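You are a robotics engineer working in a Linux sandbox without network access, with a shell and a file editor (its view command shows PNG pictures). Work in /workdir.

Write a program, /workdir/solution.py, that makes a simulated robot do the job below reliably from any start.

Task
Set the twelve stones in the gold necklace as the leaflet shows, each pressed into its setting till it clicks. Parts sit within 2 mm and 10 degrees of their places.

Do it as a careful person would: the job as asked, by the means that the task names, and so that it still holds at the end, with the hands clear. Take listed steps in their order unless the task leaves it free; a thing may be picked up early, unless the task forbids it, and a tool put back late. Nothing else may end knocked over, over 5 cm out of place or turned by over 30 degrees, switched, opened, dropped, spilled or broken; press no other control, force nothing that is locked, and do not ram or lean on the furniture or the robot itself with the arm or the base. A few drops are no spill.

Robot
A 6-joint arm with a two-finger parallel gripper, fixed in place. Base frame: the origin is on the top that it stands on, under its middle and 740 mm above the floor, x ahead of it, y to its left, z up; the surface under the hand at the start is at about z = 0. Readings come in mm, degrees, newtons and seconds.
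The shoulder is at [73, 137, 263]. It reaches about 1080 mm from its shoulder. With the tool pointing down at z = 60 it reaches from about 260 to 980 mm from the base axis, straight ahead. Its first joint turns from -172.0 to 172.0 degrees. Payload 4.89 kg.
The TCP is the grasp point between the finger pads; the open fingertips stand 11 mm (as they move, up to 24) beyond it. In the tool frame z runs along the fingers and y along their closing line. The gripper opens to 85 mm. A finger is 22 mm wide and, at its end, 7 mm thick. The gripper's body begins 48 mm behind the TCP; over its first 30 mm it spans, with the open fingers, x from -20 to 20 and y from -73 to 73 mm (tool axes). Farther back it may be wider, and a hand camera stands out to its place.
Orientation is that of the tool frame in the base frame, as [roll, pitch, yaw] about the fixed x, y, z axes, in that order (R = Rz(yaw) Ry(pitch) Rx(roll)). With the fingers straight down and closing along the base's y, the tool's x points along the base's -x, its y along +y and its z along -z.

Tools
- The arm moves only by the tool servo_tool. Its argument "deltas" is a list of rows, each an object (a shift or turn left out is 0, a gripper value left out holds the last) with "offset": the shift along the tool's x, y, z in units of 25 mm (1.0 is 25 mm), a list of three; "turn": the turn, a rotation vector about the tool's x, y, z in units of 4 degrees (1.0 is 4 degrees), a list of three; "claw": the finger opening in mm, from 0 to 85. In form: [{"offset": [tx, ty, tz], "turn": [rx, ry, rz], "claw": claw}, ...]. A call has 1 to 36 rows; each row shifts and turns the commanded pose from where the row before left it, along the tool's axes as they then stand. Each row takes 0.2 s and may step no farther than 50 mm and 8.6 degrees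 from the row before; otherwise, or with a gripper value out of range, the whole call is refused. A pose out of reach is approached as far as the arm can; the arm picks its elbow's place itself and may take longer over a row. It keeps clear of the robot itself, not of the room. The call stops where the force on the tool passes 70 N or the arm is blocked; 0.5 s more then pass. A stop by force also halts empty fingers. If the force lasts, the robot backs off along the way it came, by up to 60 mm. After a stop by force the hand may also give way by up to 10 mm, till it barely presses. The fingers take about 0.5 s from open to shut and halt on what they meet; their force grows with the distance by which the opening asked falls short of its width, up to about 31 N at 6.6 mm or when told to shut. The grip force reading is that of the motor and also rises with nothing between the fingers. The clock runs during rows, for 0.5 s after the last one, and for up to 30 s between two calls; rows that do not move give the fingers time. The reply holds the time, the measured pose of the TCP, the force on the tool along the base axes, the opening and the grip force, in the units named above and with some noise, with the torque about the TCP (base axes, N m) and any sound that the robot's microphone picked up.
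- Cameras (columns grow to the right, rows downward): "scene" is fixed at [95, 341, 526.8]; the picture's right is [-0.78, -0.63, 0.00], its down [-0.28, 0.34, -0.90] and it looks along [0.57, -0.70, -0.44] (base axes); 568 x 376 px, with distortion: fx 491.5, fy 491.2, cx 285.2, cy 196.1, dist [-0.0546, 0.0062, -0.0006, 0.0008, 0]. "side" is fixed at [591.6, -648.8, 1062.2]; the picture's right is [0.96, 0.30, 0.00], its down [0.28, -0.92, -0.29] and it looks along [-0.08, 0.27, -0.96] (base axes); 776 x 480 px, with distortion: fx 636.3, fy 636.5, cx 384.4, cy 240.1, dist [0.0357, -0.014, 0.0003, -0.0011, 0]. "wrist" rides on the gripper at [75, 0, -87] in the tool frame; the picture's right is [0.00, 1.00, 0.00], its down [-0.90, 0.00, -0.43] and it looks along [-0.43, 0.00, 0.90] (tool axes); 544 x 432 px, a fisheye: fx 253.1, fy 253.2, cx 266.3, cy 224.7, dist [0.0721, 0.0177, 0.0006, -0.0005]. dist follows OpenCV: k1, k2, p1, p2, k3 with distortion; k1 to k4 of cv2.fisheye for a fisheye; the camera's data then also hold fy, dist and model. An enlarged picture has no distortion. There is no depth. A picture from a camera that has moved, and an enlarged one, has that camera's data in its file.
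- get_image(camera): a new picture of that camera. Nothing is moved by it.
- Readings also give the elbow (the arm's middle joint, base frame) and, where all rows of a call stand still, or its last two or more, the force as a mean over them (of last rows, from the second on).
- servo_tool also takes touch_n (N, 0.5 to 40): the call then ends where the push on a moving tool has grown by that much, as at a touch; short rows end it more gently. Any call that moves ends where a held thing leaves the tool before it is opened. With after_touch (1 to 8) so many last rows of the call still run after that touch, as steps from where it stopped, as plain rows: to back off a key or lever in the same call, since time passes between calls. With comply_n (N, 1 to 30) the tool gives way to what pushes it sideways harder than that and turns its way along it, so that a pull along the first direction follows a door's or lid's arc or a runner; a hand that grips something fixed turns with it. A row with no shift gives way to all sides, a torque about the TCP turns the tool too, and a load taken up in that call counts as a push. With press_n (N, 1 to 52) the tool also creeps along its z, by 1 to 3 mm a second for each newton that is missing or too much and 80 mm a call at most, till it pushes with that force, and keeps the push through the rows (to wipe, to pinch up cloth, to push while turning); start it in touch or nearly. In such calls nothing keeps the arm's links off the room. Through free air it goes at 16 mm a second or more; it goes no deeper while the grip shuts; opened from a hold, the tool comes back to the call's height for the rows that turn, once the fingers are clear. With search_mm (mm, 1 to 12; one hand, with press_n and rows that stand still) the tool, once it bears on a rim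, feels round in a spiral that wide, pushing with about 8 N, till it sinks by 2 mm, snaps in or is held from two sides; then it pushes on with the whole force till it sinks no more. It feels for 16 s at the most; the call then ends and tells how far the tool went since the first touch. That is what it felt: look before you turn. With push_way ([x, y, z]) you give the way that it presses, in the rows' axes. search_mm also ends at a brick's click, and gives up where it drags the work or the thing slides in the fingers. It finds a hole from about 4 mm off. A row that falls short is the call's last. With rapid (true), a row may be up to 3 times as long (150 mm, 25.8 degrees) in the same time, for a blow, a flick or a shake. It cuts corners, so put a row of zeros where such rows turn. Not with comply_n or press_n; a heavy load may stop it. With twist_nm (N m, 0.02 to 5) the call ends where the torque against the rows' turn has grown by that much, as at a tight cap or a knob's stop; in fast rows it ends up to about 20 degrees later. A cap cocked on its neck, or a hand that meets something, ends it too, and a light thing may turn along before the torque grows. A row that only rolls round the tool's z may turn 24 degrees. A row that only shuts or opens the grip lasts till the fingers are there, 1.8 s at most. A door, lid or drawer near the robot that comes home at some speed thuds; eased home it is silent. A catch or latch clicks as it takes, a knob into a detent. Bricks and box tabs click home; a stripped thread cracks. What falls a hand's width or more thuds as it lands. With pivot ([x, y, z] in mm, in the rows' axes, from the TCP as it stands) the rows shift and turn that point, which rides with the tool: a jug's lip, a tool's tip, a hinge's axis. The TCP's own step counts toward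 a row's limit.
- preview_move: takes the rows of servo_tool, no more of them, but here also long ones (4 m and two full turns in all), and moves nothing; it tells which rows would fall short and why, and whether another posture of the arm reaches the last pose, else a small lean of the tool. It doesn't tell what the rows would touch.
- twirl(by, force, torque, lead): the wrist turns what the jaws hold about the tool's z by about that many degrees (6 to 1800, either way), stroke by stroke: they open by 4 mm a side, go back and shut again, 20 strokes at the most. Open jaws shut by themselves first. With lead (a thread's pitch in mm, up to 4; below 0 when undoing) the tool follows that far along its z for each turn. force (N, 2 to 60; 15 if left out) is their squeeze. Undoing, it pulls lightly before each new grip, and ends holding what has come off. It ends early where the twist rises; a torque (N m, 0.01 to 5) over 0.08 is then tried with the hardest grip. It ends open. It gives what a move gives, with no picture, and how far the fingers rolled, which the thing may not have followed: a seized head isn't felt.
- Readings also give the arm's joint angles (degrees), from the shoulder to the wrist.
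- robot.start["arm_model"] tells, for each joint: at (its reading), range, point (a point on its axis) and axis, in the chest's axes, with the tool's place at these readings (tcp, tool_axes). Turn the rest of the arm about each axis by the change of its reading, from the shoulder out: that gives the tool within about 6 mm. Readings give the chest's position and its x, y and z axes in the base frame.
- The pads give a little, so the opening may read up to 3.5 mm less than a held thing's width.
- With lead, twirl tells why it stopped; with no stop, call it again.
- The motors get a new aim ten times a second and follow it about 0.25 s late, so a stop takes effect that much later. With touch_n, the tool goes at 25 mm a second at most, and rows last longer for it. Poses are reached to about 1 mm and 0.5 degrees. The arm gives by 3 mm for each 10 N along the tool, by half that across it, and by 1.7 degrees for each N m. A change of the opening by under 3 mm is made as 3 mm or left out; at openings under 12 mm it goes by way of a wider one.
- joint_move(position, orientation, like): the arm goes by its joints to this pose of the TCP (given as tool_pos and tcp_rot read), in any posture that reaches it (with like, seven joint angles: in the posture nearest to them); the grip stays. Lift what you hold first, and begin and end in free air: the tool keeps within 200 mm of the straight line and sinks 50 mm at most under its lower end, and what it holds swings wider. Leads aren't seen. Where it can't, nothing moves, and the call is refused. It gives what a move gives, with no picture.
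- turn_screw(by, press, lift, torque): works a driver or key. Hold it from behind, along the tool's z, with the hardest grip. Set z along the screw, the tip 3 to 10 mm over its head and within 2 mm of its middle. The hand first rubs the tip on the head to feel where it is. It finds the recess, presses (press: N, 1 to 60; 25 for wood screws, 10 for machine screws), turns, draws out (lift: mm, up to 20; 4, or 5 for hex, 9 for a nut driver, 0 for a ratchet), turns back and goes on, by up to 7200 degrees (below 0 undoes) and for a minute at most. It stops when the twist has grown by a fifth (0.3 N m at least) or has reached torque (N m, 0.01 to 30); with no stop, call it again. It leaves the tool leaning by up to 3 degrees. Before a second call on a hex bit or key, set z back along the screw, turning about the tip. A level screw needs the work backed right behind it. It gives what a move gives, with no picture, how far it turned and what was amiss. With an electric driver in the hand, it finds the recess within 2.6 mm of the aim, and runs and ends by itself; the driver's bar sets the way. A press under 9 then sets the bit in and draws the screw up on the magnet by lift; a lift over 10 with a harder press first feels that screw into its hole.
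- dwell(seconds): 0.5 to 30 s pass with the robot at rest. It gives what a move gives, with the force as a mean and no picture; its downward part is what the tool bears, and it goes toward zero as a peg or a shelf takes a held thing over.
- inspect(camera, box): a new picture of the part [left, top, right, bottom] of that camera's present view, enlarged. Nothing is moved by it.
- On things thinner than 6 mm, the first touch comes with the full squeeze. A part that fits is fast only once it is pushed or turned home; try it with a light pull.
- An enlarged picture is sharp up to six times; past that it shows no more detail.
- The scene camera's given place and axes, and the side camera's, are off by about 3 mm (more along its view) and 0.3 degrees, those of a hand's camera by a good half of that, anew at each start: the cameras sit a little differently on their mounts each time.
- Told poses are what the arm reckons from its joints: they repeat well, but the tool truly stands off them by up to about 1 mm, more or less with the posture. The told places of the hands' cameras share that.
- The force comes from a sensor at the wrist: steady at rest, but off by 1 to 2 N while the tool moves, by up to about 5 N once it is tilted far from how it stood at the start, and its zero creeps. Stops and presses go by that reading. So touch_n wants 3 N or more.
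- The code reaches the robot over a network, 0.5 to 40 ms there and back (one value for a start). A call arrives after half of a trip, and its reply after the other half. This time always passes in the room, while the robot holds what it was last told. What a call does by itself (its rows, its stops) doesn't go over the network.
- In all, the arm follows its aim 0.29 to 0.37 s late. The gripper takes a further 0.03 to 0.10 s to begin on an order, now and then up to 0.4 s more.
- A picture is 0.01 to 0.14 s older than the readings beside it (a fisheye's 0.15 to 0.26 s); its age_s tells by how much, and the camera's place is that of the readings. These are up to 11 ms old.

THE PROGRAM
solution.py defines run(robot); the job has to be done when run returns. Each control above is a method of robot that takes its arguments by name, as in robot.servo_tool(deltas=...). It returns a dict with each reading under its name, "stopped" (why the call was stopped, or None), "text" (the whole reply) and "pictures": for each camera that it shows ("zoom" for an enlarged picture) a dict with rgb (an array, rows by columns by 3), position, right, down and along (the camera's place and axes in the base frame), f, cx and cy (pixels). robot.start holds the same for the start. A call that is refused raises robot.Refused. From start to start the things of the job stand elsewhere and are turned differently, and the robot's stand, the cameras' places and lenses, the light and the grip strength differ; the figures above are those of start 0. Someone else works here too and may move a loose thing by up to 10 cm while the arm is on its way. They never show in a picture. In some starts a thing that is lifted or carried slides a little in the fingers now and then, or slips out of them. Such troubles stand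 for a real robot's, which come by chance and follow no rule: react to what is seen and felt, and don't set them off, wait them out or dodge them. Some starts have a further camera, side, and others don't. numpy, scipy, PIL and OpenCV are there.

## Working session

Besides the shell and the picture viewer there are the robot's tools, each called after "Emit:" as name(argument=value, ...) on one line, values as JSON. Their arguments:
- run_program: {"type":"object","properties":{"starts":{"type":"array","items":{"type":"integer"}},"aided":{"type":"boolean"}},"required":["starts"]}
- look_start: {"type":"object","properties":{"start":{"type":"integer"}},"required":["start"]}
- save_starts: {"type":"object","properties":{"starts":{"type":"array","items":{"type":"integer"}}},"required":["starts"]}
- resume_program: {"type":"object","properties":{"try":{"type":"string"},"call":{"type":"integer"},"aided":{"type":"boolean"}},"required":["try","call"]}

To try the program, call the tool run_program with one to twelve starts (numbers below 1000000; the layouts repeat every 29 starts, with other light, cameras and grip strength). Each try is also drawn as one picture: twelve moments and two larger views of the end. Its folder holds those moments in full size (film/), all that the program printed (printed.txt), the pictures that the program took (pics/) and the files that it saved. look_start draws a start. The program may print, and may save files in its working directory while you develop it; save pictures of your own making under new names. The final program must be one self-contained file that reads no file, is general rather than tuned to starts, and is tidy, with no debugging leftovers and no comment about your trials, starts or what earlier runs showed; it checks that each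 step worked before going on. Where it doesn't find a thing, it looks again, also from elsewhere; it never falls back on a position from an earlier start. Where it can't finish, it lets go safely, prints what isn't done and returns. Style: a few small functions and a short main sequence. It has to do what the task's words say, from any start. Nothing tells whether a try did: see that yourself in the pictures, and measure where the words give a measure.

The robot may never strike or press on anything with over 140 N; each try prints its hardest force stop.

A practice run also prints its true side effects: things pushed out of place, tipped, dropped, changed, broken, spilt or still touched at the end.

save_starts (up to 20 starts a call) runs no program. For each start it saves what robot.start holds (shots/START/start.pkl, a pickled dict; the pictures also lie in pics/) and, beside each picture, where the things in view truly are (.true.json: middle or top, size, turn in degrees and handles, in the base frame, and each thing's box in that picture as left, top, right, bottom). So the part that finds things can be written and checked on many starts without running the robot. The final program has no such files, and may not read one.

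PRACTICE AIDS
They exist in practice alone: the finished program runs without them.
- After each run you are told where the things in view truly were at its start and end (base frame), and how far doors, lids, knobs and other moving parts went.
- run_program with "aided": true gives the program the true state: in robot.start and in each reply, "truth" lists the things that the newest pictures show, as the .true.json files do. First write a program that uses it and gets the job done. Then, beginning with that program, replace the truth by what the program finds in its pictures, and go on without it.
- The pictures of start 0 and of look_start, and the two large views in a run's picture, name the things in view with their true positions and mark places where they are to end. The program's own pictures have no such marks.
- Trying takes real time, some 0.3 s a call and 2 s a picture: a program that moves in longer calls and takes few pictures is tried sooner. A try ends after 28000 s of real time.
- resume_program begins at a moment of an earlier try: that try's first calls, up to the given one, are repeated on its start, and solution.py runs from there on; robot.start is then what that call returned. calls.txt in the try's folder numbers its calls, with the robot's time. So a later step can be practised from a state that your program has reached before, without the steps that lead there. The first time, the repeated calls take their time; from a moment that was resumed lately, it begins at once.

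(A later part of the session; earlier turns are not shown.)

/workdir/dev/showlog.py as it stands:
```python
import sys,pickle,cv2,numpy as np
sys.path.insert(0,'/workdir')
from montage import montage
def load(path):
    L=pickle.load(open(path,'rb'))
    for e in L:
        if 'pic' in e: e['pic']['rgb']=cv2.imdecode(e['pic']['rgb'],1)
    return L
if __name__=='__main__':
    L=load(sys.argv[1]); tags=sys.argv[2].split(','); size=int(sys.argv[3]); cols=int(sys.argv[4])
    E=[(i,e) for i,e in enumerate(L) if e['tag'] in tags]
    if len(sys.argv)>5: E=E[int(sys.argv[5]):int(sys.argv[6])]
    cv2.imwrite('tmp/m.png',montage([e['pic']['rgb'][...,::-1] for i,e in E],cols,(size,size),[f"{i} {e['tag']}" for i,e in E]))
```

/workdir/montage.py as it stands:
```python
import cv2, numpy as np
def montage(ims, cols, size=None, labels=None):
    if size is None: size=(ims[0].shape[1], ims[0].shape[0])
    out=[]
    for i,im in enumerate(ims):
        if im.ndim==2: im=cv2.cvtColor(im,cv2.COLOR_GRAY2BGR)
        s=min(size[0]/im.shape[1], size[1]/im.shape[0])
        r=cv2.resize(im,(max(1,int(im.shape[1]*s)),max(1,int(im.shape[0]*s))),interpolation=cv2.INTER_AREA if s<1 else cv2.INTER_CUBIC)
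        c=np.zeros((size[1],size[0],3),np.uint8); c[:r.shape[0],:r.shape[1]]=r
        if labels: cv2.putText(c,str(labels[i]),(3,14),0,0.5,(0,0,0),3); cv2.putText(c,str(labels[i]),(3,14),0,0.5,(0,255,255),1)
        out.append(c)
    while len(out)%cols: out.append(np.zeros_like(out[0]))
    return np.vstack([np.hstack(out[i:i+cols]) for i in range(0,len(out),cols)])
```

Emit:
run_program(starts=[4,15,5,7,28,14], aided=true)

```text
start 4: the program ran to its end; ended at 369 s after 241 calls; force stops 0; side effects: none; picture: runs/010_start4/film.png
truly, at the start (base frame, mm): white pearl button middle [411.0, -365.0, 6.0], turned 16.0 degrees; square green stone middle [529.0, -372.0, 6.0], turned -146.0 degrees; round blue stone middle [628.0, -132.0, 6.0], turned 37.0 degrees; oval red stone middle [858.0, -418.0, 6.0], turned -22.0 degrees; round blue stone middle [780.0, -551.0, 6.0], turned -142.0 degrees; square green stone middle [847.0, -667.0, 6.0], turned 100.0 degrees; white pearl button middle [920.0, -403.0, 6.0], turned 176.0 degrees; white pearl button middle [826.0, -469.0, 6.0], turned 170.0 degrees; oval purple stone middle [517.0, -164.0, 6.0], turned 1.0 degrees; square orange stone middle [528.0, -39.0, 6.0], turned 97.0 degrees; oval purple stone middle [569.0, -180.0, 6.0], turned -160.0 degrees; white pearl button middle [617.0, -498.0, 6.0], turned -13.0 degrees; teal crystal drop middle [362.0, -101.0, 19.0], turned 135.0 degrees; setting slate middle [707.0, -325.0, 10.0], turned -45.0 degrees; white pearl bead middle [399.0, -62.0, 8.0], turned 123.0 degrees; blue barrel bead middle [436.0, -25.0, 10.0], turned 79.0 degrees
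truly, at the end (base frame, mm): white pearl button middle [620.0, -305.0, 24.0], turned 15.0 degrees; square green stone middle [661.0, -277.0, 24.0], turned -136.0 degrees; round blue stone middle [663.0, -316.0, 24.0], turned 35.0 degrees; oval red stone middle [683.0, -349.0, 24.0], turned -45.0 degrees; round blue stone middle [716.0, -369.0, 24.0], turned -140.0 degrees; square green stone middle [754.0, -371.0, 24.0], turned -45.0 degrees; white pearl button middle [727.0, -412.0, 24.0], turned -45.0 degrees; white pearl button middle [789.0, -355.0, 24.0], turned 170.0 degrees; oval purple stone middle [687.0, -401.0, 24.0], turned -45.0 degrees; square orange stone middle [654.0, -377.0, 24.0], turned 135.0 degrees; oval purple stone middle [631.0, -344.0, 24.0], turned 135.0 degrees; white pearl button middle [677.0, -242.0, 24.0], turned -14.0 degrees; setting slate middle [707.0, -325.0, 10.0], turned -45.0 degrees; necklace leaflet middle [929.0, -146.0, 133.0], turned -50.0 degrees
1 29.4] [-0.   0.1 29.4] tilt 0 yaw 0.22308563590826225
touch [-0.2  0.2  1.3] | t 312.6 err [-0.3  0.2  2.3] z 47.9 F [-1.9, 1.6, 4.5] w 17.7 33.4   []
search [-1.6  0.8  0.1] | t 317.6 err [0. 0. 0.] z 46.7 F [-0.9, -0.2, 0.6] w 17.7 34.4 stopped in row 4: it sank and bears again, or is held from two sides; the commanded pose is now the measured one snap []
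open | t 318.8 err [ 0.   0.1 -0.3] z 46.4 F [-0.9, 0.1, -0.3] w 26.5 0.1   []
up | t 319.8 err [-0.4  0.4 -0.3] z 67.7 F [-0.1, 0.7, 0.2] w 26.5 0.0   []
== 11 white [204.  97.   0.] cost 43 turn -34 lean 10 True
down | t 326.9 err [-0.4 -0.   0.6] z 27.9 F [-0.4, 0.2, 0.5] w 26.5 0.1   []
grip | t 328.1 err [-0.4 -0.   0.7] z 28.0 F [-0.1, 0.7, 0.8] w 17.7 34.1   []
lift | t 329.6 err [-0.4 -0.2 -0.3] z 67.7 F [1.0, 0.7, 0.5] w 17.7 33.7   []
carry | t 332.7 err [-0.2 -0.2  0.7] z 78.7 F [0.3, 0.8, 0.4] w 17.7 33.6   []
parked | t 336.1 err [0. 0. 0.] z 43.9 F [0.3, 0.4, 1.0] w 17.7 34.3 stopped in row 14: the force on the tool changed by as much as was asked; the commanded pose now lies on the row's line, as far along as the tool got  []
('white', array([ 732., -302.,   16.]), 50.0, 0)
== 11 white [ 0. 35. 16.] cost 0 turn -175 lean 0 False
down | t 345.0 err [ 0.  -0.3 -0.1] z 43.9 F [-0.2, -0.2, 0.5] w 27.6 0.0   []
grip | t 346.2 err [ 0.  -0.3  0.1] z 44.1 F [-0.6, -0.4, 0.9] w 17.9 33.7   []
lift | t 347.4 err [ 0.  -0.5  0.1] z 68.1 F [-0.3, 0.2, -0.5] w 17.9 33.8   []
carry | t 353.1 err [-0.4 -0.4 -0.1] z 67.9 F [-0.8, 1.2, 0.1] w 17.9 33.8   []
floor {11: array([-0.82,  1.2 , -0.  ])}
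held [ 0.3 -0.2 28.6] [-0.3  0.1 27.9] tilt 0 yaw 0.22308563590826225
touch [-0.3  0.1  0.6] | t 357.1 err [ 0.2 -0.1  1.6] z 46.4 F [-0.9, 0.2, 3.9] w 17.9 33.5   []
search [-1.  -0.1 -0.2] | t 361.7 err [0. 0. 0.] z 45.6 F [-0.2, 0.5, 1.6] w 17.9 34.0 stopped in row 4: it sank and bears again, or is held from two sides; the commanded pose is now the measured one snap []
open | t 362.9 err [-0.2  0.1 -0.3] z 45.3 F [-0.5, 0.1, 0.7] w 26.5 0.1   []
up | t 364.0 err [-0.1  0.1 -0.2] z 67.8 F [-0.5, 1.1, 0.1] w 26.5 0.1   []
white [-76.4 -46.8  18. ] 60.0 0
green [-67.4   2.1  18. ] -91.0 0
blue [-38.3 -24.   18. ] 80.0 0
red [ -0.8 -33.   18. ] 0.0 0
blue [ 36.6 -23.7  18. ] -95.0 0
green [64.8  1.9 18. ] 0.0 0
white [ 74.9 -46.2  18. ] 0.0 0
white [78.1 38.  18. ] -145.0 0
purple [ 38.9 -66.8  18. ] 0.0 0
orange [ -1.4 -73.3  18. ] -180.0 0
purple [-41.  -66.4  18. ] -180.0 0
white [-81.   38.1  18. ] 31.0 0

start 15: the program ran to its end; ended at 349 s after 225 calls; force stops 0; side effects: none; picture: runs/010_start15/film.png
truly, at the start (base frame, mm): white pearl button middle [423.0, -142.0, 6.0], turned -31.0 degrees; square green stone middle [307.0, -263.0, 6.0], turned -67.0 degrees; round blue stone middle [487.0, -400.0, 6.0], turned -89.0 degrees; oval red stone middle [622.0, 2.0, 6.0], turned -171.0 degrees; round blue stone middle [547.0, -460.0, 6.0], turned -48.0 degrees; square green stone middle [743.0, -418.0, 6.0], turned -34.0 degrees; white pearl button middle [794.0, -504.0, 6.0], turned -132.0 degrees; white pearl button middle [666.0, -573.0, 6.0], turned -50.0 degrees; oval purple stone middle [378.0, -135.0, 6.0], turned -50.0 degrees; square orange stone middle [428.0, -222.0, 6.0], turned -69.0 degrees; oval purple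 stone middle [496.0, -138.0, 6.0], turned 117.0 degrees; white pearl button middle [710.0, -482.0, 6.0], turned -161.0 degrees; gold spacer bead middle [362.0, 46.0, 5.0], turned 17.0 degrees; white pearl bead middle [325.0, 83.0, 8.0], turned -173.0 degrees; blue barrel bead middle [330.0, 10.0, 10.0], turned 79.0 degrees; sun catcher leaflet middle [314.0, 328.0, 133.0], turned -45.0 degrees
truly, at the end (base frame, mm): white pearl button middle [571.0, -207.0, 24.0], turned -30.0 degrees; square green stone middle [555.0, -242.0, 24.0], turned -45.0 degrees; round blue stone middle [557.0, -280.0, 24.0], turned -90.0 degrees; oval red stone middle [576.0, -314.0, 27.0], turned -134.0 degrees; round blue stone middle [610.0, -333.0, 24.0], turned -49.0 degrees; square green stone middle [648.0, -336.0, 24.0], turned -45.0 degrees; white pearl button middle [621.0, -376.0, 24.0], turned -130.0 degrees; white pearl button middle [514.0, -269.0, 24.0], turned -50.0 degrees; oval purple stone middle [581.0, -365.0, 24.0], turned -44.0 degrees; square orange stone middle [548.0, -342.0, 24.0], turned -45.0 degrees; oval purple stone middle [525.0, -308.0, 24.0], turned 135.0 degrees; white pearl button middle [684.0, -319.0, 24.0], turned -160.0 degrees; setting slate middle [601.0, -289.0, 10.0], turned -45.0 degrees; necklace leaflet middle [843.0, -131.0, 133.0], turned -47.0 degrees
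 err [-0.1  0.   0.2] z 28.7 F [-0.1, 0.2, 0.3] w 28.4 0.1   []
grip | t 305.3 err [-0.1  0.   0.3] z 28.8 F [-0.6, 0.5, 0.6] w 18.1 37.0   []
lift | t 306.5 err [ 0.1 -0.2  0.6] z 68.6 F [-0.6, 0.0, -0.3] w 18.1 37.0   []
carry | t 309.2 err [ 0.6 -0.3  0.5] z 68.5 F [0.2, -0.3, 0.0] w 18.1 36.3   []
floor {10: array([-0.23,  0.23, -0.  ])}
held [-0.1 -0.1 28.8] [-0.4  0.1 28.4] tilt 0 yaw -0.018516366874791856
touch [ 0.3 -0.1  1.6] | t 313.0 err [0. 0. 0.] z 47.6 F [-0.3, -0.3, 1.0] w 18.1 36.9 stopped in row 6: the force on the tool changed by as much as was asked; the commanded pose now lies on the row's line, as far along as the tool got  []
search [-0.6  0.3  0.4] | t 318.6 err [0. 0. 0.] z 46.4 F [0.4, -0.3, 0.8] w 18.1 36.7 stopped in row 4: it sank and bears again, or is held from two sides; the commanded pose is now the measured one snap []
open | t 319.9 err [ 0.   0.1 -0.1] z 46.3 F [0.1, -0.1, 0.2] w 26.5 0.0   []
up | t 320.9 err [-0.5  0.3 -0.2] z 67.8 F [-0.3, -0.1, 0.0] w 26.5 0.1   []
== 11 white [287. -15.   0.] cost 0 turn -2 lean 0 False
down | t 327.2 err [ 0.  -0.1  0.4] z 28.9 F [-0.1, -0.2, -0.2] w 26.5 0.1   []
grip | t 328.4 err [ 0.  -0.1  0.5] z 29.0 F [0.2, 0.1, 0.3] w 18.1 36.8   []
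lift | t 329.7 err [0.1 0.3 0.8] z 68.8 F [-0.1, 0.2, 0.0] w 18.1 37.2   []
carry | t 331.7 err [ 0.  -0.3  0.7] z 68.7 F [0.4, -0.2, -0.2] w 18.1 37.0   []
floor {11: array([-1.24,  0.15, -0.  ])}
held [-0.1  0.1 29. ] [ 0.3 -0.3 28.6] tilt 0 yaw -0.018516366874791856
touch [-0.1  0.2  1.3] | t 335.6 err [0. 0. 0.] z 47.5 F [-0.2, 0.8, 0.6] w 18.1 37.1 stopped in row 7: the force on the tool changed by as much as was asked; the commanded pose now lies on the row's line, as far along as the tool got  []
search [-1.   0.2  0.1] | t 341.3 err [0. 0. 0.] z 46.3 F [0.3, -0.3, 0.5] w 18.1 36.7 stopped in row 4: it sank and bears again, or is held from two sides; the commanded pose is now the measured one snap []
open | t 342.6 err [-0.1  0.   0. ] z 46.3 F [0.0, -0.2, -0.1] w 26.5 0.1   []
up | t 343.6 err [-0.1 -0.1 -0.4] z 67.6 F [-0.3, 0.4, 0.1] w 26.5 0.0   []
white [-80.2  37.5  18. ] 15.0 0
green [-66.8   1.4  18. ] -0.0 0
blue [-38.5 -24.1  18. ] -45.0 0
red [ -1.1 -34.7  21. ] -89.0 0
blue [ 36.4 -24.1  18. ] -4.0 0
green [65.4  0.7 18. ] -0.0 0
white [ 74.6 -46.7  18. ] -85.0 0
white [-76.7 -46.7  18. ] -5.0 0
purple [ 38.5 -67.2  18. ] 1.0 0
orange [ -1.1 -74.3  18. ] -0.0 0
purple [-41.4 -66.5  18. ] 180.0 0
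white [78.9 38.1 18. ] -115.0 0

start 5: the program crashed; ended at 87 s after 53 calls; force stops 0; side effects: none; picture: runs/010_start5/film.png
truly, at the start (base frame, mm): white pearl button middle [539.0, 749.0, 6.0], turned -64.0 degrees; square green stone middle [517.0, 554.0, 6.0], turned 97.0 degrees; round blue stone middle [550.0, 843.0, 6.0], turned -145.0 degrees; oval red stone middle [144.0, 662.0, 6.0], turned 82.0 degrees; round blue stone middle [432.0, 841.0, 6.0], turned -140.0 degrees; square green stone middle [612.0, 654.0, 6.0], turned -167.0 degrees; white pearl button middle [297.0, 513.0, 6.0], turned 147.0 degrees; white pearl button middle [561.0, 660.0, 6.0], turned -130.0 degrees; oval purple stone middle [445.0, 621.0, 6.0], turned -171.0 degrees; square orange stone middle [47.0, 530.0, 6.0], turned -41.0 degrees; oval purple stone middle [261.0, 485.0, 6.0], turned -100.0 degrees; white pearl button middle [499.0, 868.0, 6.0], turned 180.0 degrees; setting slate middle [325.0, 707.0, 10.0], turned 45.0 degrees; blue barrel bead middle [25.0, 436.0, 10.0], turned 169.0 degrees; teal crystal drop middle [101.0, 362.0, 19.0], turned -135.0 degrees; white pearl bead middle [62.0, 399.0, 8.0], turned -147.0 degrees
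truly, at the end (base frame, mm): white pearl button middle [539.0, 749.0, 6.0], turned -64.0 degrees; square green stone middle [517.0, 554.0, 6.0], turned 97.0 degrees; round blue stone middle [550.0, 843.0, 6.0], turned -145.0 degrees; oval red stone middle [349.0, 683.0, 24.0], turned 46.0 degrees; round blue stone middle [300.0, 732.0, 22.0], turned 149.0 degrees; square green stone middle [612.0, 654.0, 6.0], turned -167.0 degrees; white pearl button middle [297.0, 513.0, 6.0], turned 147.0 degrees; white pearl button middle [561.0, 660.0, 6.0], turned -130.0 degrees; oval purple stone middle [445.0, 621.0, 6.0], turned -171.0 degrees; square orange stone middle [47.0, 530.0, 6.0], turned -41.0 degrees; oval purple stone middle [261.0, 485.0, 6.0], turned -100.0 degrees; white pearl button middle [499.0, 868.0, 6.0], turned 180.0 degrees; setting slate middle [325.0, 707.0, 10.0], turned 45.0 degrees; necklace leaflet middle [145.0, 930.0, 133.0], turned 40.0 degrees; blue barrel bead middle [25.0, 436.0, 10.0], turned 169.0 degrees; gold spacer bead middle [-10.0, 468.0, 5.0], turned 107.0 degrees
| t 44.4 err [ 0.  -0.2  0.3] z 28.8 F [-0.6, -0.1, 0.2] w 25.2 0.1   []
grip | t 45.7 err [ 0.1 -0.2  0.5] z 29.0 F [-0.2, -0.3, 0.3] w 14.8 37.8   []
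lift | t 47.0 err [ 0.1 -0.2  0.5] z 68.5 F [0.2, 0.1, -0.8] w 14.8 37.6   []
carry | t 50.0 err [ 0.  -0.6  0.2] z 68.2 F [-1.0, 0.1, 0.0] w 14.8 37.6   []
floor {0: array([-0.6 ,  0.75, -0.  ])}
held [-0.1 -0.3 29. ] [ 0.3 -0.1 29.4] tilt 0 yaw -0.0808933990271612
touch [0.4 0.4 1.3] | t 54.3 err [-0.3  0.5  2.3] z 47.5 F [-0.1, 0.0, 4.6] w 14.8 37.2   []
search [1.6 0.7 0. ] | t 61.5 err [0. 0. 0.] z 46.2 F [0.1, -0.4, 1.3] w 14.8 37.7 stopped in row 4: it sank and bears again, or is held from two sides; the commanded pose is now the measured one snap []
open | t 62.8 err [0.  0.1 0. ] z 46.2 F [-0.4, 0.1, -0.8] w 23.7 0.1   []
up | t 63.9 err [ 0.1 -0.3  0. ] z 68.0 F [-1.1, -0.5, -1.4] w 23.7 0.1   []
== 1 blue [170.  19.   0.] cost 35 turn 0 lean 5 True
down | t 69.5 err [-0.  -0.7 -0.5] z 26.2 F [-0.5, 0.1, 0.0] w 28.4 0.1   []
grip | t 70.8 err [-0.  -0.7 -0.5] z 26.2 F [-0.4, -0.2, -0.6] w 18.1 37.6   []
lift | t 72.3 err [ 0.1 -0.5 -0.2] z 67.8 F [-0.2, -0.5, -1.2] w 18.1 37.6   []
carry | t 75.2 err [-0.2 -0.  -0.2] z 77.8 F [0.0, 0.3, -0.7] w 18.1 37.9   []
parked | t 78.6 err [0. 0. 0.] z 42.2 F [-1.1, 0.0, 1.0] w 18.1 37.7 stopped in row 14: the force on the tool changed by as much as was asked; the commanded pose now lies on the row's line, as far along as the tool got  []
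('blue', array([300., 732.,  16.]), 59.0, 0)
== 1 blue [ 0. 35. 16.] cost 0 turn 104 lean 0 False
Traceback (most recent call last):
  File "solution.py", line 343, in run
    work(robot)
    ~~~~^^^^^^^
  File "solution.py", line 385, in work
    hand.settle()
    ~~~~~~~~~~~^^
  File "solution.py", line 125, in settle
    self.read(self.robot.joint_move(position=self.aim_pos.tolist(), orientation=angles.tolist(), like=self.reply["joint angles"]))
              ~~~~~~~~~~~~~~~~~~~~~^^^^^^^^^^^^^^^^^^^^^^^^^^^^^^^^^^^^^^^^^^^^^^^^^^^^^^^^^^^^^^^^^^^^^^^^^^^^^^^^^^^^^^^^^^^^^^
Refused: it found no way there; nothing moved

start 7: the program ran to its end; ended at 384 s after 241 calls; force stops 0; side effects: none; picture: runs/010_start7/film.png
truly, at the start (base frame, mm): white pearl button middle [270.0, -418.0, 6.0], turned 135.0 degrees; square green stone middle [180.0, -414.0, 6.0], turned 54.0 degrees; round blue stone middle [178.0, -780.0, 6.0], turned 147.0 degrees; oval red stone middle [277.0, -368.0, 6.0], turned 44.0 degrees; round blue stone middle [127.0, -735.0, 6.0], turned -23.0 degrees; square green stone middle [277.0, -814.0, 6.0], turned 106.0 degrees; white pearl button middle [401.0, -780.0, 6.0], turned -140.0 degrees; white pearl button middle [436.0, -887.0, 6.0], turned -77.0 degrees; oval purple stone middle [432.0, -368.0, 6.0], turned 92.0 degrees; square orange stone middle [232.0, -476.0, 6.0], turned -163.0 degrees; oval purple stone middle [106.0, -632.0, 6.0], turned 179.0 degrees; white pearl button middle [85.0, -818.0, 6.0], turned 168.0 degrees; setting slate middle [270.0, -630.0, 10.0], turned -90.0 degrees; teal crystal drop middle [184.0, -227.0, 19.0], turned 90.0 degrees; white pearl bead middle [238.0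, -226.0, 8.0], turned 78.0 degrees; blue barrel bead middle [291.0, -226.0, 10.0], turned 34.0 degrees
truly, at the end (base frame, mm): white pearl button middle [308.0, -550.0, 24.0], turned 135.0 degrees; square green stone middle [271.0, -563.0, 24.0], turned 91.0 degrees; round blue stone middle [245.0, -667.0, 25.0], turned 147.0 degrees; oval red stone middle [236.0, -629.0, 24.0], turned 91.0 degrees; round blue stone middle [245.0, -592.0, 24.0], turned -23.0 degrees; square green stone middle [271.0, -696.0, 25.0], turned 90.0 degrees; white pearl button middle [308.0, -709.0, 24.0], turned -141.0 degrees; white pearl button middle [223.0, -705.0, 24.0], turned -90.0 degrees; oval purple stone middle [203.0, -669.0, 24.0], turned 91.0 degrees; square orange stone middle [196.0, -629.0, 24.0], turned 180.0 degrees; oval purple stone middle [203.0, -589.0, 24.0], turned -89.0 degrees; white pearl button middle [223.0, -554.0, 24.0], turned 172.0 degrees; setting slate middle [270.0, -629.0, 10.0], turned -90.0 degrees; necklace leaflet middle [549.0, -630.0, 133.0], turned -90.0 degrees
 17.7 25.7 stopped in row 7: the force on the tool changed by as much as was asked; the commanded pose now lies on the row's line, as far along as the tool got  []
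search [0.6 0.6 0.1] | t 335.1 err [0. 0. 0.] z 46.2 F [-1.1, 0.7, 2.0] w 17.7 25.8 stopped in row 4: it sank and bears again, or is held from two sides; the commanded pose is now the measured one snap []
open | t 336.4 err [0. 0. 0.] z 46.2 F [-0.7, 0.6, 1.0] w 26.8 0.0   []
up | t 337.5 err [ 0.3  0.1 -0.1] z 67.9 F [-0.5, 0.8, 0.4] w 26.8 0.1   []
== 11 white [257. 166.   0.] cost 48 turn -32 lean 15 True
down | t 345.6 err [-0.5  0.2  0.3] z 28.1 F [-0.1, 0.1, 1.2] w 26.8 0.0   []
grip | t 346.9 err [-0.5  0.2  0.3] z 28.1 F [0.3, 0.2, 1.3] w 17.9 26.4   []
lift | t 348.4 err [-0.5  0.2 -0.2] z 67.8 F [0.2, -0.4, 0.5] w 17.9 26.5   []
carry | t 352.3 err [-1.1  0.4  0.4] z 78.4 F [0.3, -0.2, 0.9] w 17.9 25.9   []
parked | t 355.8 err [0. 0. 0.] z 44.1 F [0.8, -0.1, 2.1] w 17.9 25.4 stopped in row 14: the force on the tool changed by as much as was asked; the commanded pose now lies on the row's line, as far along as the tool got  []
('white', array([ 304., -630.,   16.]), -205.0, 0)
== 11 white [-0. 34. 16.] cost 0 turn -25 lean 0 False
down | t 363.4 err [ 0.   0.5 -0.1] z 43.9 F [-0.8, 1.5, 1.2] w 27.6 0.1   []
grip | t 364.7 err [ 0.   0.5 -0.1] z 43.9 F [-0.8, 1.0, 1.5] w 17.9 26.0   []
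lift | t 366.1 err [0.  0.5 0.1] z 68.1 F [-0.6, 0.6, 0.1] w 17.9 25.2   []
carry | t 367.8 err [-0.3  0.2 -0.7] z 67.3 F [-0.2, 1.2, 0.5] w 17.9 26.1   []
floor {11: array([-1.02,  0.32, -0.  ])}
held [-0.2 -0.6 28.4] [ 0.6 -0.3 27.5] tilt 0 yaw -0.1381226852306554
touch [-0.2 -0.4  0.9] | t 372.1 err [-0.4 -0.1  1.9] z 46.5 F [-1.0, 1.7, 5.5] w 17.9 26.3   []
search [ 0.1  0.  -0.3] | t 375.6 err [0. 0. 0.] z 45.3 F [-0.3, 0.7, 2.4] w 17.9 25.7 stopped in row 4: it sank and bears again, or is held from two sides; the commanded pose is now the measured one snap []
open | t 376.9 err [0.  0.1 0. ] z 45.3 F [-0.6, 0.7, 1.2] w 26.5 0.1   []
up | t 378.0 err [0.2 0.1 0.1] z 68.1 F [-0.7, 1.0, 0.3] w 26.5 0.0   []
white [-80.3  38.5  18. ] -135.0 0
green [-67.4   1.5  18. ] -179.0 0
blue [ 36.5 -24.8  19. ] -123.0 0
red [ -1.5 -33.7  18. ] -179.0 0
blue [-38.5 -24.6  18. ] 67.0 0
green [65.6  1.1 19. ] 180.0 0
white [78.7 38.1 18. ] -51.0 0
white [ 74.5 -46.9  18. ] -0.0 0
purple [ 38.4 -66.8  18. ] -179.0 0
orange [ -1.6 -73.7  18. ] -90.0 0
purple [-41.6 -66.6  18. ] 1.0 0
white [-76.5 -46.5  18. ] -98.0 0

start 28: the program crashed; ended at 11 s after 4 calls; force stops 0; side effects: none; picture: runs/010_start28/film.png
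truly, at the start (base frame, mm): white pearl button middle [440.0, -350.0, 6.0], turned 20.0 degrees; square green stone middle [564.0, -412.0, 6.0], turned -59.0 degrees; round blue stone middle [507.0, -430.0, 6.0], turned -17.0 degrees; oval red stone middle [474.0, 7.0, 6.0], turned 83.0 degrees; round blue stone middle [824.0, -592.0, 6.0], turned -148.0 degrees; square green stone middle [972.0, -401.0, 6.0], turned -149.0 degrees; white pearl button middle [796.0, -448.0, 6.0], turned 82.0 degrees; white pearl button middle [650.0, -546.0, 6.0], turned -112.0 degrees; oval purple stone middle [516.0, -206.0, 6.0], turned -7.0 degrees; square orange stone middle [499.0, -255.0, 6.0], turned 10.0 degrees; oval purple stone middle [699.0, -48.0, 6.0], turned 168.0 degrees; white pearl button middle [749.0, -473.0, 6.0], turned 145.0 degrees; sun catcher leaflet middle [384.0, 328.0, 133.0], turned -45.0 degrees; gold spacer bead middle [433.0, 46.0, 5.0], turned 17.0 degrees; white pearl bead middle [396.0, 83.0, 8.0], turned -173.0 degrees; blue barrel bead middle [401.0, 10.0, 10.0], turned 79.0 degrees
truly, at the end (base frame, mm): white pearl button middle [440.0, -350.0, 6.0], turned 20.0 degrees; square green stone middle [564.0, -412.0, 6.0], turned -59.0 degrees; round blue stone middle [507.0, -430.0, 6.0], turned -17.0 degrees; oval red stone middle [474.0, 7.0, 6.0], turned 83.0 degrees; round blue stone middle [824.0, -592.0, 6.0], turned -148.0 degrees; square green stone middle [972.0, -401.0, 6.0], turned -149.0 degrees; white pearl button middle [796.0, -448.0, 6.0], turned 82.0 degrees; white pearl button middle [650.0, -546.0, 6.0], turned -112.0 degrees; oval purple stone middle [516.0, -206.0, 6.0], turned -7.0 degrees; square orange stone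 middle [499.0, -255.0, 6.0], turned 10.0 degrees; oval purple stone middle [699.0, -48.0, 6.0], turned 168.0 degrees; white pearl button middle [749.0, -473.0, 6.0], turned 145.0 degrees; setting slate middle [672.0, -290.0, 10.0], turned -45.0 degrees; necklace leaflet middle [926.0, -165.0, 133.0], turned -47.0 degrees
Traceback (most recent call last):
  File "solution.py", line 343, in run
    work(robot)
    ~~~~^^^^^^^
  File "solution.py", line 367, in work
    leaflet = find_leaflet(hand, slate)
  File "solution.py", line 241, in find_leaflet
    hand.move(slate.to_base((0, 20, 340)), slate.yaw - 90, 25)
              ^^^^^^^^^^^^^
AttributeError: 'NoneType' object has no attribute 'to_base'

start 14: the program ran to its end; ended at 378 s after 252 calls; force stops 0; side effects: none; picture: runs/010_start14/film.png
truly, at the start (base frame, mm): white pearl button middle [525.0, -422.0, 6.0], turned 23.0 degrees; square green stone middle [510.0, -536.0, 6.0], turned -68.0 degrees; round blue stone middle [896.0, -553.0, 6.0], turned -116.0 degrees; oval red stone middle [556.0, -167.0, 6.0], turned -155.0 degrees; round blue stone middle [563.0, -471.0, 6.0], turned -168.0 degrees; square green stone middle [602.0, -539.0, 6.0], turned -149.0 degrees; white pearl button middle [864.0, -656.0, 6.0], turned -117.0 degrees; white pearl button middle [669.0, -625.0, 6.0], turned -115.0 degrees; oval purple stone middle [440.0, -223.0, 6.0], turned -172.0 degrees; square orange stone middle [430.0, -381.0, 6.0], turned 0.0 degrees; oval purple stone middle [584.0, -249.0, 6.0], turned -21.0 degrees; white pearl button middle [841.0, -482.0, 6.0], turned -26.0 degrees; gold spacer bead middle [468.0, -60.0, 5.0], turned 17.0 degrees; white pearl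 bead middle [431.0, -23.0, 8.0], turned -173.0 degrees; blue barrel bead middle [436.0, -96.0, 10.0], turned 79.0 degrees; white pearl bead middle [399.0, -133.0, 8.0], turned 123.0 degrees
truly, at the end (base frame, mm): white pearl button middle [677.0, -313.0, 24.0], turned 25.0 degrees; square green stone middle [754.0, -442.0, 24.0], turned -44.0 degrees; round blue stone middle [716.0, -440.0, 24.0], turned -44.0 degrees; oval red stone middle [683.0, -420.0, 24.0], turned 135.0 degrees; round blue stone middle [663.0, -387.0, 24.0], turned -170.0 degrees; square green stone middle [661.0, -348.0, 24.0], turned -135.0 degrees; white pearl button middle [727.0, -482.0, 24.0], turned -45.0 degrees; white pearl button middle [620.0, -376.0, 24.0], turned -115.0 degrees; oval purple stone middle [688.0, -471.0, 24.0], turned 136.0 degrees; square orange stone middle [654.0, -448.0, 24.0], turned 45.0 degrees; oval purple stone middle [631.0, -415.0, 24.0], turned -45.0 degrees; white pearl button middle [790.0, -425.0, 24.0], turned -45.0 degrees; setting slate middle [707.0, -396.0, 10.0], turned -45.0 degrees; necklace leaflet middle [868.0, -204.0, 133.0], turned -44.0 degrees
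the tool got  []
search [-2.2 -0.9 -0. ] | t 333.3 err [0. 0. 0.] z 46.1 F [0.1, -0.2, 1.3] w 18.0 39.4 stopped in row 4: it sank and bears again, or is held from two sides; the commanded pose is now the measured one snap []
open | t 334.6 err [0. 0. 0.] z 46.1 F [0.0, 0.0, 0.1] w 26.4 0.0   []
up | t 335.6 err [-0.3  0.5  0. ] z 68.0 F [-0.1, -0.1, -0.2] w 26.4 0.0   []
== 11 white [295. -73.   0.] cost 72 turn -72 lean 35 True
down | t 342.2 err [ 0.3  0.3 -0.1] z 27.6 F [-0.1, -0.6, 0.1] w 26.4 0.0   []
grip | t 343.4 err [ 0.3  0.3 -0. ] z 27.7 F [0.1, -0.6, 0.3] w 18.0 40.4   []
lift | t 344.8 err [0.2 0.2 0. ] z 68.0 F [-0.1, -0.5, -0.5] w 18.0 39.8   []
carry | t 347.2 err [-0.1  0.6 -0.4] z 77.6 F [0.0, -0.5, -0.4] w 18.0 39.7   []
parked | t 350.6 err [0. 0. 0.] z 43.7 F [-0.2, -0.6, 0.4] w 18.0 39.7 stopped in row 14: the force on the tool changed by as much as was asked; the commanded pose now lies on the row's line, as far along as the tool got  []
('white', array([ 732., -372.,   16.]), -205.0, 0)
== 11 white [ 0. 34. 16.] cost 0 turn -70 lean 0 False
down | t 357.4 err [ 0.2  0.4 -0.1] z 43.9 F [-0.2, -0.1, 0.3] w 28.4 0.1   []
grip | t 359.0 err [ 0.2  0.4 -0.1] z 43.9 F [-0.4, -0.2, 0.3] w 18.0 39.3   []
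lift | t 360.2 err [0.3 0.3 0.2] z 68.2 F [0.1, -0.2, -0.6] w 18.0 40.2   []
carry | t 363.0 err [ 0.4  0.2 -0.2] z 67.8 F [0.3, -0.2, 0.0] w 18.0 40.1   []
floor {11: array([-0.48,  0.82, -0.  ])}
held [-0.1 -0.3 28.4] [ 0.1  0.3 27.9] tilt 0 yaw 0.04939853840608066
touch [-0.4 -0.5  0.9] | t 366.9 err [0. 0. 0.] z 46.5 F [-1.3, 0.0, 0.1] w 18.0 40.2 stopped in row 7: the force on the tool changed by as much as was asked; the commanded pose now lies on the row's line, as far along as the tool got  []
search [-1.2 -0.4 -0.2] | t 370.9 err [0. 0. 0.] z 45.4 F [0.2, -0.2, 0.9] w 18.0 40.2 stopped in row 4: it sank and bears again, or is held from two sides; the commanded pose is now the measured one snap []
open | t 372.2 err [ 0.   0.  -0.1] z 45.3 F [0.3, 0.1, 0.2] w 26.4 0.1   []
up | t 373.2 err [ 0.4 -0.1 -0.3] z 67.7 F [0.0, -0.3, 0.0] w 26.4 0.0   []
white [-80.3  36.6  18. ] 70.0 0
green [65.4 -0.  18. ] 1.0 0
blue [ 37.2 -25.5  18. ] 1.0 0
red [ -0.3 -34.7  18. ] -180.0 0
blue [-37.8 -25.6  18. ] -125.0 0
green [-66.8   0.6  18. ] -90.0 0
white [ 74.7 -47.4  18. ] 0.0 0
white [-75.9 -48.2  18. ] -70.0 0
purple [ 39.3 -67.2  18. ] -179.0 0
orange [ -1.  -75.1  18. ] 90.0 0
purple [-40.6 -68.   18. ] 0.0 0
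white [78.8 37.4 18. ] 0.0 0
```

```bash
cd /workdir; cat > dev/pr.sh <<'EOF'
#!/bin/bash
sed 's/the force on the tool changed by as much as was asked; the commanded pose now lies on the row.s line, as far along as the tool got/TOUCH/; s/the commanded pose is now the measured one/CM/; s/stopped in row/row/; s/it sank and bears again, or is held from two sides/SANK/' "$@" | cut -c1-260
EOF
chmod +x dev/pr.sh; for s in 4 15 7 14; do echo "#### $s"; grep -E "SLID|LOST|MOVED|STOPPED|^top|^cal|^leaflet|stones|^no" runs/010_start$s/printed.txt | dev/pr.sh; done; echo; dev/pr.sh runs/010_start15/printed.txt | sed -n 8,28p; echo; dev/pr.sh runs/010_start7/printed.txt | grep -E "^(==|held|touch|search|top)" | head -50
```

```text
#### 4
cal 34 [ 7.0702e+02 -3.2631e+02  3.1478e+02  5.0000e-01  1.3500e+00  2.1800e+00
leaflet [ 18. 185.  -6.] 70.0
12 stones
top 20 [ 0.3 -0.2  1.3] | t 133.4 err [0. 0. 0.] z 55.6 F [-0.6, 0.5, 2.2] w 0.0 23.6 row 9: TOUCH  []
top 30 [ 0.3 -0.3  1.2] | t 135.4 err [0. 0. 0.] z 55.5 F [-0.7, 0.8, 4.4] w 0.0 24.2 row 7: TOUCH  []
top 40 [ 0.1 -0.2 -0.2] | t 137.8 err [0. 0. 0.] z 54.1 F [-2.3, 1.0, 6.2] w 0.0 24.2 row 10: TOUCH snap []
#### 15
cal 36 [ 6.0125e+02 -2.9022e+02  3.1502e+02  8.0000e-02  1.5300e+00 -7.6000e-01
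leaflet [ 54.  186.5  -3. ] 69.9513888888889
12 stones
top 20 [-0.4 -0.3  2.6] | t 89.7 err [0. 0. 0.] z 56.9 F [-0.8, 0.6, 2.6] w 0.0 26.8 row 7: TOUCH  []
top 30 [-0.3 -0.2  2.7] | t 91.5 err [0. 0. 0.] z 57.0 F [0.2, 0.3, 1.2] w 0.0 26.4 row 6: TOUCH  []
top 40 [-0.1 -0.4  2.7] | t 93.6 err [0. 0. 0.] z 57.0 F [-0.8, 0.5, 4.1] w 0.0 26.6 row 8: TOUCH  []
#### 7
cal 36 [ 2.6969e+02 -6.3039e+02  2.7014e+02  5.5000e-01 -1.2500e+00 -5.6000e+00
leaflet [ -1.5 180.5   0. ] 70.0
12 stones
top 20 [-0.2  0.5  1.3] | t 114.0 err [0. 0. 0.] z 55.6 F [-0.5, 0.7, 2.3] w 0.0 16.0 row 8: TOUCH  []
top 30 [-0.2  0.4  1.2] | t 116.0 err [0. 0. 0.] z 55.5 F [-0.4, 0.4, 2.8] w 0.0 20.6 row 7: TOUCH  []
top 40 [-0.1  0.5  1.2] | t 118.3 err [0. 0. 0.] z 55.5 F [0.0, 1.4, 3.8] w 0.0 15.8 row 9: TOUCH  []
top 20 [-0.1  0.3  1. ] | t 171.1 err [0. 0. 0.] z 55.3 F [-0.7, 0.9, 2.6] w 0.0 16.2 row 9: TOUCH  []
top 30 [-0.1  0.3  1. ] | t 173.2 err [0. 0. 0.] z 55.3 F [-0.4, 1.2, 4.1] w 0.0 16.6 row 8: TOUCH  []
top 40 [-0.1  0.3  1. ] | t 175.7 err [0. 0. 0.] z 55.3 F [-0.6, 1.2, 5.1] w 0.0 15.7 row 10: TOUCH  []
top 20 [-0.  -0.1  0.9] | t 280.9 err [0. 0. 0.] z 55.2 F [-0.3, 0.8, 2.6] w 0.0 16.9 row 8: TOUCH  []
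top 30 [0.1 0.1 0.9] | t 282.9 err [0. 0. 0.] z 55.2 F [-0.5, 0.4, 3.0] w 0.0 15.5 row 7: TOUCH  []
top 40 [-0.   0.7 -0.2] | t 285.2 err [0. 0. 0.] z 54.1 F [-0.5, 0.8, 1.7] w 0.0 20.5 row 9: TOUCH snap []
#### 14
cal 35 [ 7.0779e+02 -3.9566e+02  3.1495e+02 -5.9000e-01  4.0000e-02 -2.5000e+00
leaflet [-22.5 152.    0.6] 70.0
12 stones
top 20 [ 0.1 -0.7  0.8] | t 66.3 err [0. 0. 0.] z 55.1 F [0.3, -0.3, 1.7] w 0.0 29.9 row 9: TOUCH  []
top 30 [-0.5  0.1 -0.2] | t 68.4 err [0. 0. 0.] z 54.1 F [-0.2, 0.2, 1.4] w 0.0 30.4 row 8: TOUCH snap []
top 20 [ 0.4 -0.4  0.8] | t 138.1 err [0. 0. 0.] z 55.1 F [-0.5, 0.0, 2.0] w 0.0 30.1 row 9: TOUCH  []
top 30 [ 0.3 -0.5  0.8] | t 140.3 err [0. 0. 0.] z 55.1 F [-0.6, -0.1, 3.4] w 0.0 29.6 row 8: TOUCH  []
top 40 [-0.1 -0.5 -0.4] | t 143.0 err [0. 0. 0.] z 53.9 F [-1.0, 0.8, 4.5] w 0.0 29.9 row 11: TOUCH snap []

survey 0.0 | t 37.1 err [ 1.   0.7 -1.5] z 298.5 F [0.2, 0.2, -0.4] w 85.3 0.1   []
12 stones
== 0 red [-192.  221.    0.] cost 56 turn -106 lean 5 True
down | t 49.2 err [ 0.1 -0.3  0. ] z 26.7 F [0.2, -0.2, -0.3] w 32.8 0.0   []
grip | t 50.4 err [ 0.1 -0.3 -0.1] z 26.6 F [-0.1, -0.2, -0.3] w 16.0 36.9   []
lift | t 51.9 err [-0.1 -0.4 -0.4] z 67.6 F [0.3, 0.2, -0.6] w 16.0 36.8   []
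carry | t 55.6 err [ 0.2 -0.8 -0.3] z 77.7 F [0.2, 0.3, 0.0] w 16.0 36.8   []
parked | t 59.0 err [0. 0. 0.] z 42.5 F [-0.1, 0.2, 0.3] w 16.0 36.8 row 14: TOUCH  []
('red', array([ 626., -265.,   16.]), -224.0, 0)
== 0 red [-0. 35. 16.] cost 0 turn 0 lean 0 False
down | t 66.9 err [ 0.4 -0.3 -0.3] z 43.7 F [-0.1, -0.1, 0.3] w 24.4 0.1   []
grip | t 68.4 err [ 0.4 -0.3 -0.2] z 43.8 F [0.3, -0.4, 0.3] w 22.8 37.1   []
lift | t 69.6 err [ 0.1 -0.4 -0.2] z 67.8 F [-0.1, 0.8, -0.4] w 22.8 36.9   []
carry | t 70.9 err [0.1 0.3 0.2] z 68.2 F [0.2, 0.1, -0.8] w 22.8 36.6   []
floor {0: array([-0.26,  0.36, -0.  ])}
held [ 0.   0.5 28.3] [ 0.   0.1 27.2] tilt 0 yaw -89.01851636687479
touch [-0.2  0.1  3. ] | t 74.8 err [0. 0. 0.] z 48.5 F [-0.8, 0.3, 0.4] w 22.8 37.4 row 7: TOUCH  []
search [-1.3  0.1  2.4] | t 82.8 err [0. 0. 0.] z 47.9 F [-0.1, 0.7, 1.4] w 22.8 36.4 row 4: SANK; CM  []
open | t 84.5 err [ 0.   0.  -0.2] z 47.7 F [-0.1, 0.2, 0.5] w 23.2 0.1   []
up | t 85.6 err [ 0.  -0.2 -0.5] z 67.5 F [-0.5, 0.2, -0.2] w 23.2 0.1   []
top 20 [-0.4 -0.3  2.6] | t 89.7 err [0. 0. 0.] z 56.9 F [-0.8, 0.6, 2.6] w 0.0 26.8 row 7: TOUCH  []

== 0 red [-262.    8.    0.] cost 5 turn -46 lean 0 False
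held [ 0.4  0.1 28.7] [ 0.3 -0.5 28.3] tilt 0 yaw -0.1381226852306554
touch [-0.4  0.   1.4] | t 54.3 err [0. 0. 0.] z 47.3 F [-0.6, 0.4, 1.2] w 14.8 25.6 row 7: TOUCH  []
search [-1.1  0.6  0.4] | t 61.3 err [0. 0. 0.] z 46.3 F [0.9, 0.0, -0.5] w 14.8 25.8 row 4: SANK; CM snap []
== 1 blue [ 104. -143.    0.] cost 0 turn 2 lean 0 False
held [-0.   0.1 29. ] [ 0.2 -0.1 28.9] tilt 0 yaw -0.1381226852306554
touch [-0.   0.   1.9] | t 77.7 err [0. 0. 0.] z 48.1 F [-0.7, 1.2, 1.4] w 17.9 25.3 row 7: TOUCH  []
search [-0.7  0.7  0.4] | t 84.2 err [0. 0. 0.] z 46.6 F [-0.2, 0.1, 1.2] w 17.9 25.5 row 4: SANK; CM snap []
== 2 blue [149. -92.   0.] cost 0 turn 2 lean 0 False
held [-0.  -0.2 28.7] [ 0.4 -0.2 28.1] tilt 0 yaw -0.1381226852306554
touch [ 0.3 -0.3  1.6] | t 100.7 err [ 0.4 -0.5  2.6] z 47.5 F [-0.3, 0.8, 5.1] w 17.7 25.5   []
search [-0.   0.1  1.6] | t 106.9 err [0. 0. 0.] z 47.5 F [-0.8, 1.3, 3.3] w 17.7 25.7 row 4: SANK; CM  []
top 20 [-0.2  0.5  1.3] | t 114.0 err [0. 0. 0.] z 55.6 F [-0.5, 0.7, 2.3] w 0.0 16.0 row 8: TOUCH  []
top 30 [-0.2  0.4  1.2] | t 116.0 err [0. 0. 0.] z 55.5 F [-0.4, 0.4, 2.8] w 0.0 20.6 row 7: TOUCH  []
top 40 [-0.1  0.5  1.2] | t 118.3 err [0. 0. 0.] z 55.5 F [0.0, 1.4, 3.8] w 0.0 15.8 row 9: TOUCH  []
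== 3 green [-217.  -89.    0.] cost 4 turn -36 lean 0 False
held [-0.3  0.1 28.9] [-1.   0.2 29.2] tilt 0 yaw -0.1381226852306554
touch [-0.1  0.3  1.7] | t 134.1 err [0. 0. 0.] z 47.8 F [-0.5, 0.4, 1.4] w 16.9 26.2 row 7: TOUCH  []
search [-0.6  0.9  0.2] | t 141.4 err [0. 0. 0.] z 46.3 F [-0.8, 0.3, 2.1] w 16.9 25.4 row 4: SANK; CM snap []
== 4 green [184.   7.   0.] cost 2 turn 16 lean 0 False
held [ 0.6 -0.1 29.1] [ 1.  -0.2 28.6] tilt 0 yaw -0.1381226852306554
touch [ 0.1 -0.1  1.4] | t 157.9 err [0. 0. 0.] z 47.7 F [-0.1, 2.0, 2.2] w 16.9 25.8 row 7: TOUCH  []
search [0.8 0.6 1.4] | t 164.1 err [0. 0. 0.] z 47.7 F [-0.6, 0.7, 3.1] w 16.9 26.2 row 4: SANK; CM  []
top 20 [-0.1  0.3  1. ] | t 171.1 err [0. 0. 0.] z 55.3 F [-0.7, 0.9, 2.6] w 0.0 16.2 row 9: TOUCH  []
top 30 [-0.1  0.3  1. ] | t 173.2 err [0. 0. 0.] z 55.3 F [-0.4, 1.2, 4.1] w 0.0 16.6 row 8: TOUCH  []
top 40 [-0.1  0.3  1. ] | t 175.7 err [0. 0. 0.] z 55.3 F [-0.6, 1.2, 5.1] w 0.0 15.7 row 10: TOUCH  []
== 5 white [-212.    1.    0.] cost 0 turn 0 lean 0 False
held [ 0.2  0.1 29. ] [-0.2  0.4 28.9] tilt 0 yaw -0.1381226852306554
touch [-0.2  0.1  1.3] | t 191.3 err [0. 0. 0.] z 47.5 F [-0.9, 1.3, 1.5] w 17.9 25.5 row 7: TOUCH  []
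search [-0.9  0.8  0.1] | t 198.1 err [0. 0. 0.] z 46.3 F [-0.4, -0.6, 2.3] w 17.9 25.7 row 4: SANK; CM snap []
== 6 white [150. 131.   0.] cost 0 turn 0 lean 0 False
held [ 0.1 -0.  28.7] [ 0.3  0.2 29.4] tilt 0 yaw -0.1381226852306554
touch [ 0.1 -0.1  1.5] | t 217.1 err [ 0.5 -0.2  2.5] z 47.4 F [-0.2, 1.6, 5.3] w 17.9 25.5   []
search [0.3 0.2 0.4] | t 222.2 err [0. 0. 0.] z 46.3 F [-0.1, 0.7, 1.9] w 17.9 26.1 row 4: SANK; CM snap []
== 7 orange [-154.  -37.    0.] cost 2 turn 17 lean 0 False
held [ 0.5 -0.2 28.6] [ 1.4 -0.  28.2] tilt 0 yaw -0.1381226852306554
touch [ 0.3 -0.2  1.5] | t 239.3 err [0. 0. 0.] z 47.3 F [-0.7, 0.4, 1.5] w 16.9 25.9 row 7: TOUCH  []
search [0.2 0.3 0.1] | t 246.8 err [0. 0. 0.] z 45.9 F [0.3, -0.7, 2.2] w 16.9 25.6 row 4: SANK; CM snap []
== 8 purple [   1. -164.    0.] cost 9 turn -91 lean 0 False
held [ 0.1  0.5 29.2] [-0.1 -0.4 29.3] tilt 0 yaw -0.1381226852306554
touch [-0.3  0.5  1.5] | t 266.5 err [0. 0. 0.] z 47.9 F [-0.8, 1.6, 1.6] w 14.8 25.3 row 7: TOUCH  []
search [-0.8  0.7  1.1] | t 273.9 err [0. 0. 0.] z 47.5 F [-0.5, 0.8, 2.2] w 14.8 26.0 row 4: SANK; CM  []
top 20 [-0.  -0.1  0.9] | t 280.9 err [0. 0. 0.] z 55.2 F [-0.3, 0.8, 2.6] w 0.0 16.9 row 8: TOUCH  []
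top 30 [0.1 0.1 0.9] | t 282.9 err [0. 0. 0.] z 55.2 F [-0.5, 0.4, 3.0] w 0.0 15.5 row 7: TOUCH  []
top 40 [-0.   0.7 -0.2] | t 285.2 err [0. 0. 0.] z 54.1 F [-0.5, 0.8, 1.7] w 0.0 20.5 row 9: TOUCH snap []
== 9 purple [-262.  163.    0.] cost 0 turn 2 lean 0 False
held [ 0.  -0.2 28.8] [ 0.5 -0.5 28.2] tilt 0 yaw -0.1381226852306554
touch [-0.1 -0.1  1.2] | t 304.5 err [0. 0. 0.] z 47.2 F [-0.7, 0.4, 1.6] w 14.8 26.1 row 7: TOUCH  []
search [ 0.1  0.2 -0.1] | t 311.9 err [0. 0. 0.] z 45.9 F [0.1, 0.1, 0.0] w 14.8 25.6 row 4: SANK; CM snap []
== 10 white [ 187. -185.    0.] cost 0 turn -2 lean 0 False
```

```bash
cd /workdir; python3 dev/showlog.py runs/010_start28/log.pkl slate,cal 544 3; cat > dev/moved.py <<'EOF'
import sys,glob,pickle,numpy as np
for f in sys.argv[1:]:
    L=pickle.load(open(f,'rb'))
    first={}
    for i,e in enumerate(L):
        T=e.get('truth') or (e.get('start') or {}).get('truth') or []
        for t in T:
            if t['foot_top_z'][0]<1 and t['size'][0]<100:
                k=(t['name'],tuple(t['centre'][:2]))
                first.setdefault(k,[]).append(i)
    names={}
    for (n,c),v in first.items(): names.setdefault(n,[]).append((c,min(v),max(v)))
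    want={'white pearl button':4,'square green stone':2,'round blue stone':2,'oval red stone':1,'oval purple stone':2,'square orange stone':1}
    for n,w in want.items():
        if len(names.get(n,[]))>w: print(f,n,names[n])
EOF
python3 dev/moved.py runs/0{08,09,10}_*/log.pkl
```

```text
runs/008_start3/log.pkl white pearl button [((461.0, -225.0), 0, 25), ((781.0, -471.0), 0, 41), ((812.0, -411.0), 0, 28), ((947.0, -418.0), 0, 44), ((461.0, -226.0), 26, 26), ((813.0, -411.0), 29, 29)]
runs/008_start3/log.pkl oval purple stone [((369.0, -238.0), 0, 37), ((511.0, -134.0), 0, 35), ((369.0, -237.0), 38, 38)]
runs/008_start3/log.pkl square orange stone [((553.0, 5.0), 0, 31), ((553.0, 4.0), 32, 32)]
runs/009_start1/log.pkl square green stone [((358.0, -94.0), 0, 23), ((735.0, -406.0), 0, 19), ((736.0, -406.0), 20, 20)]
runs/009_start1/log.pkl round blue stone [((775.0, -388.0), 0, 13), ((738.0, -504.0), 0, 17), ((776.0, -388.0), 14, 14)]
runs/009_start1/log.pkl oval red stone [((501.0, -119.0), 0, 10), ((501.0, -120.0), 11, 11)]
```

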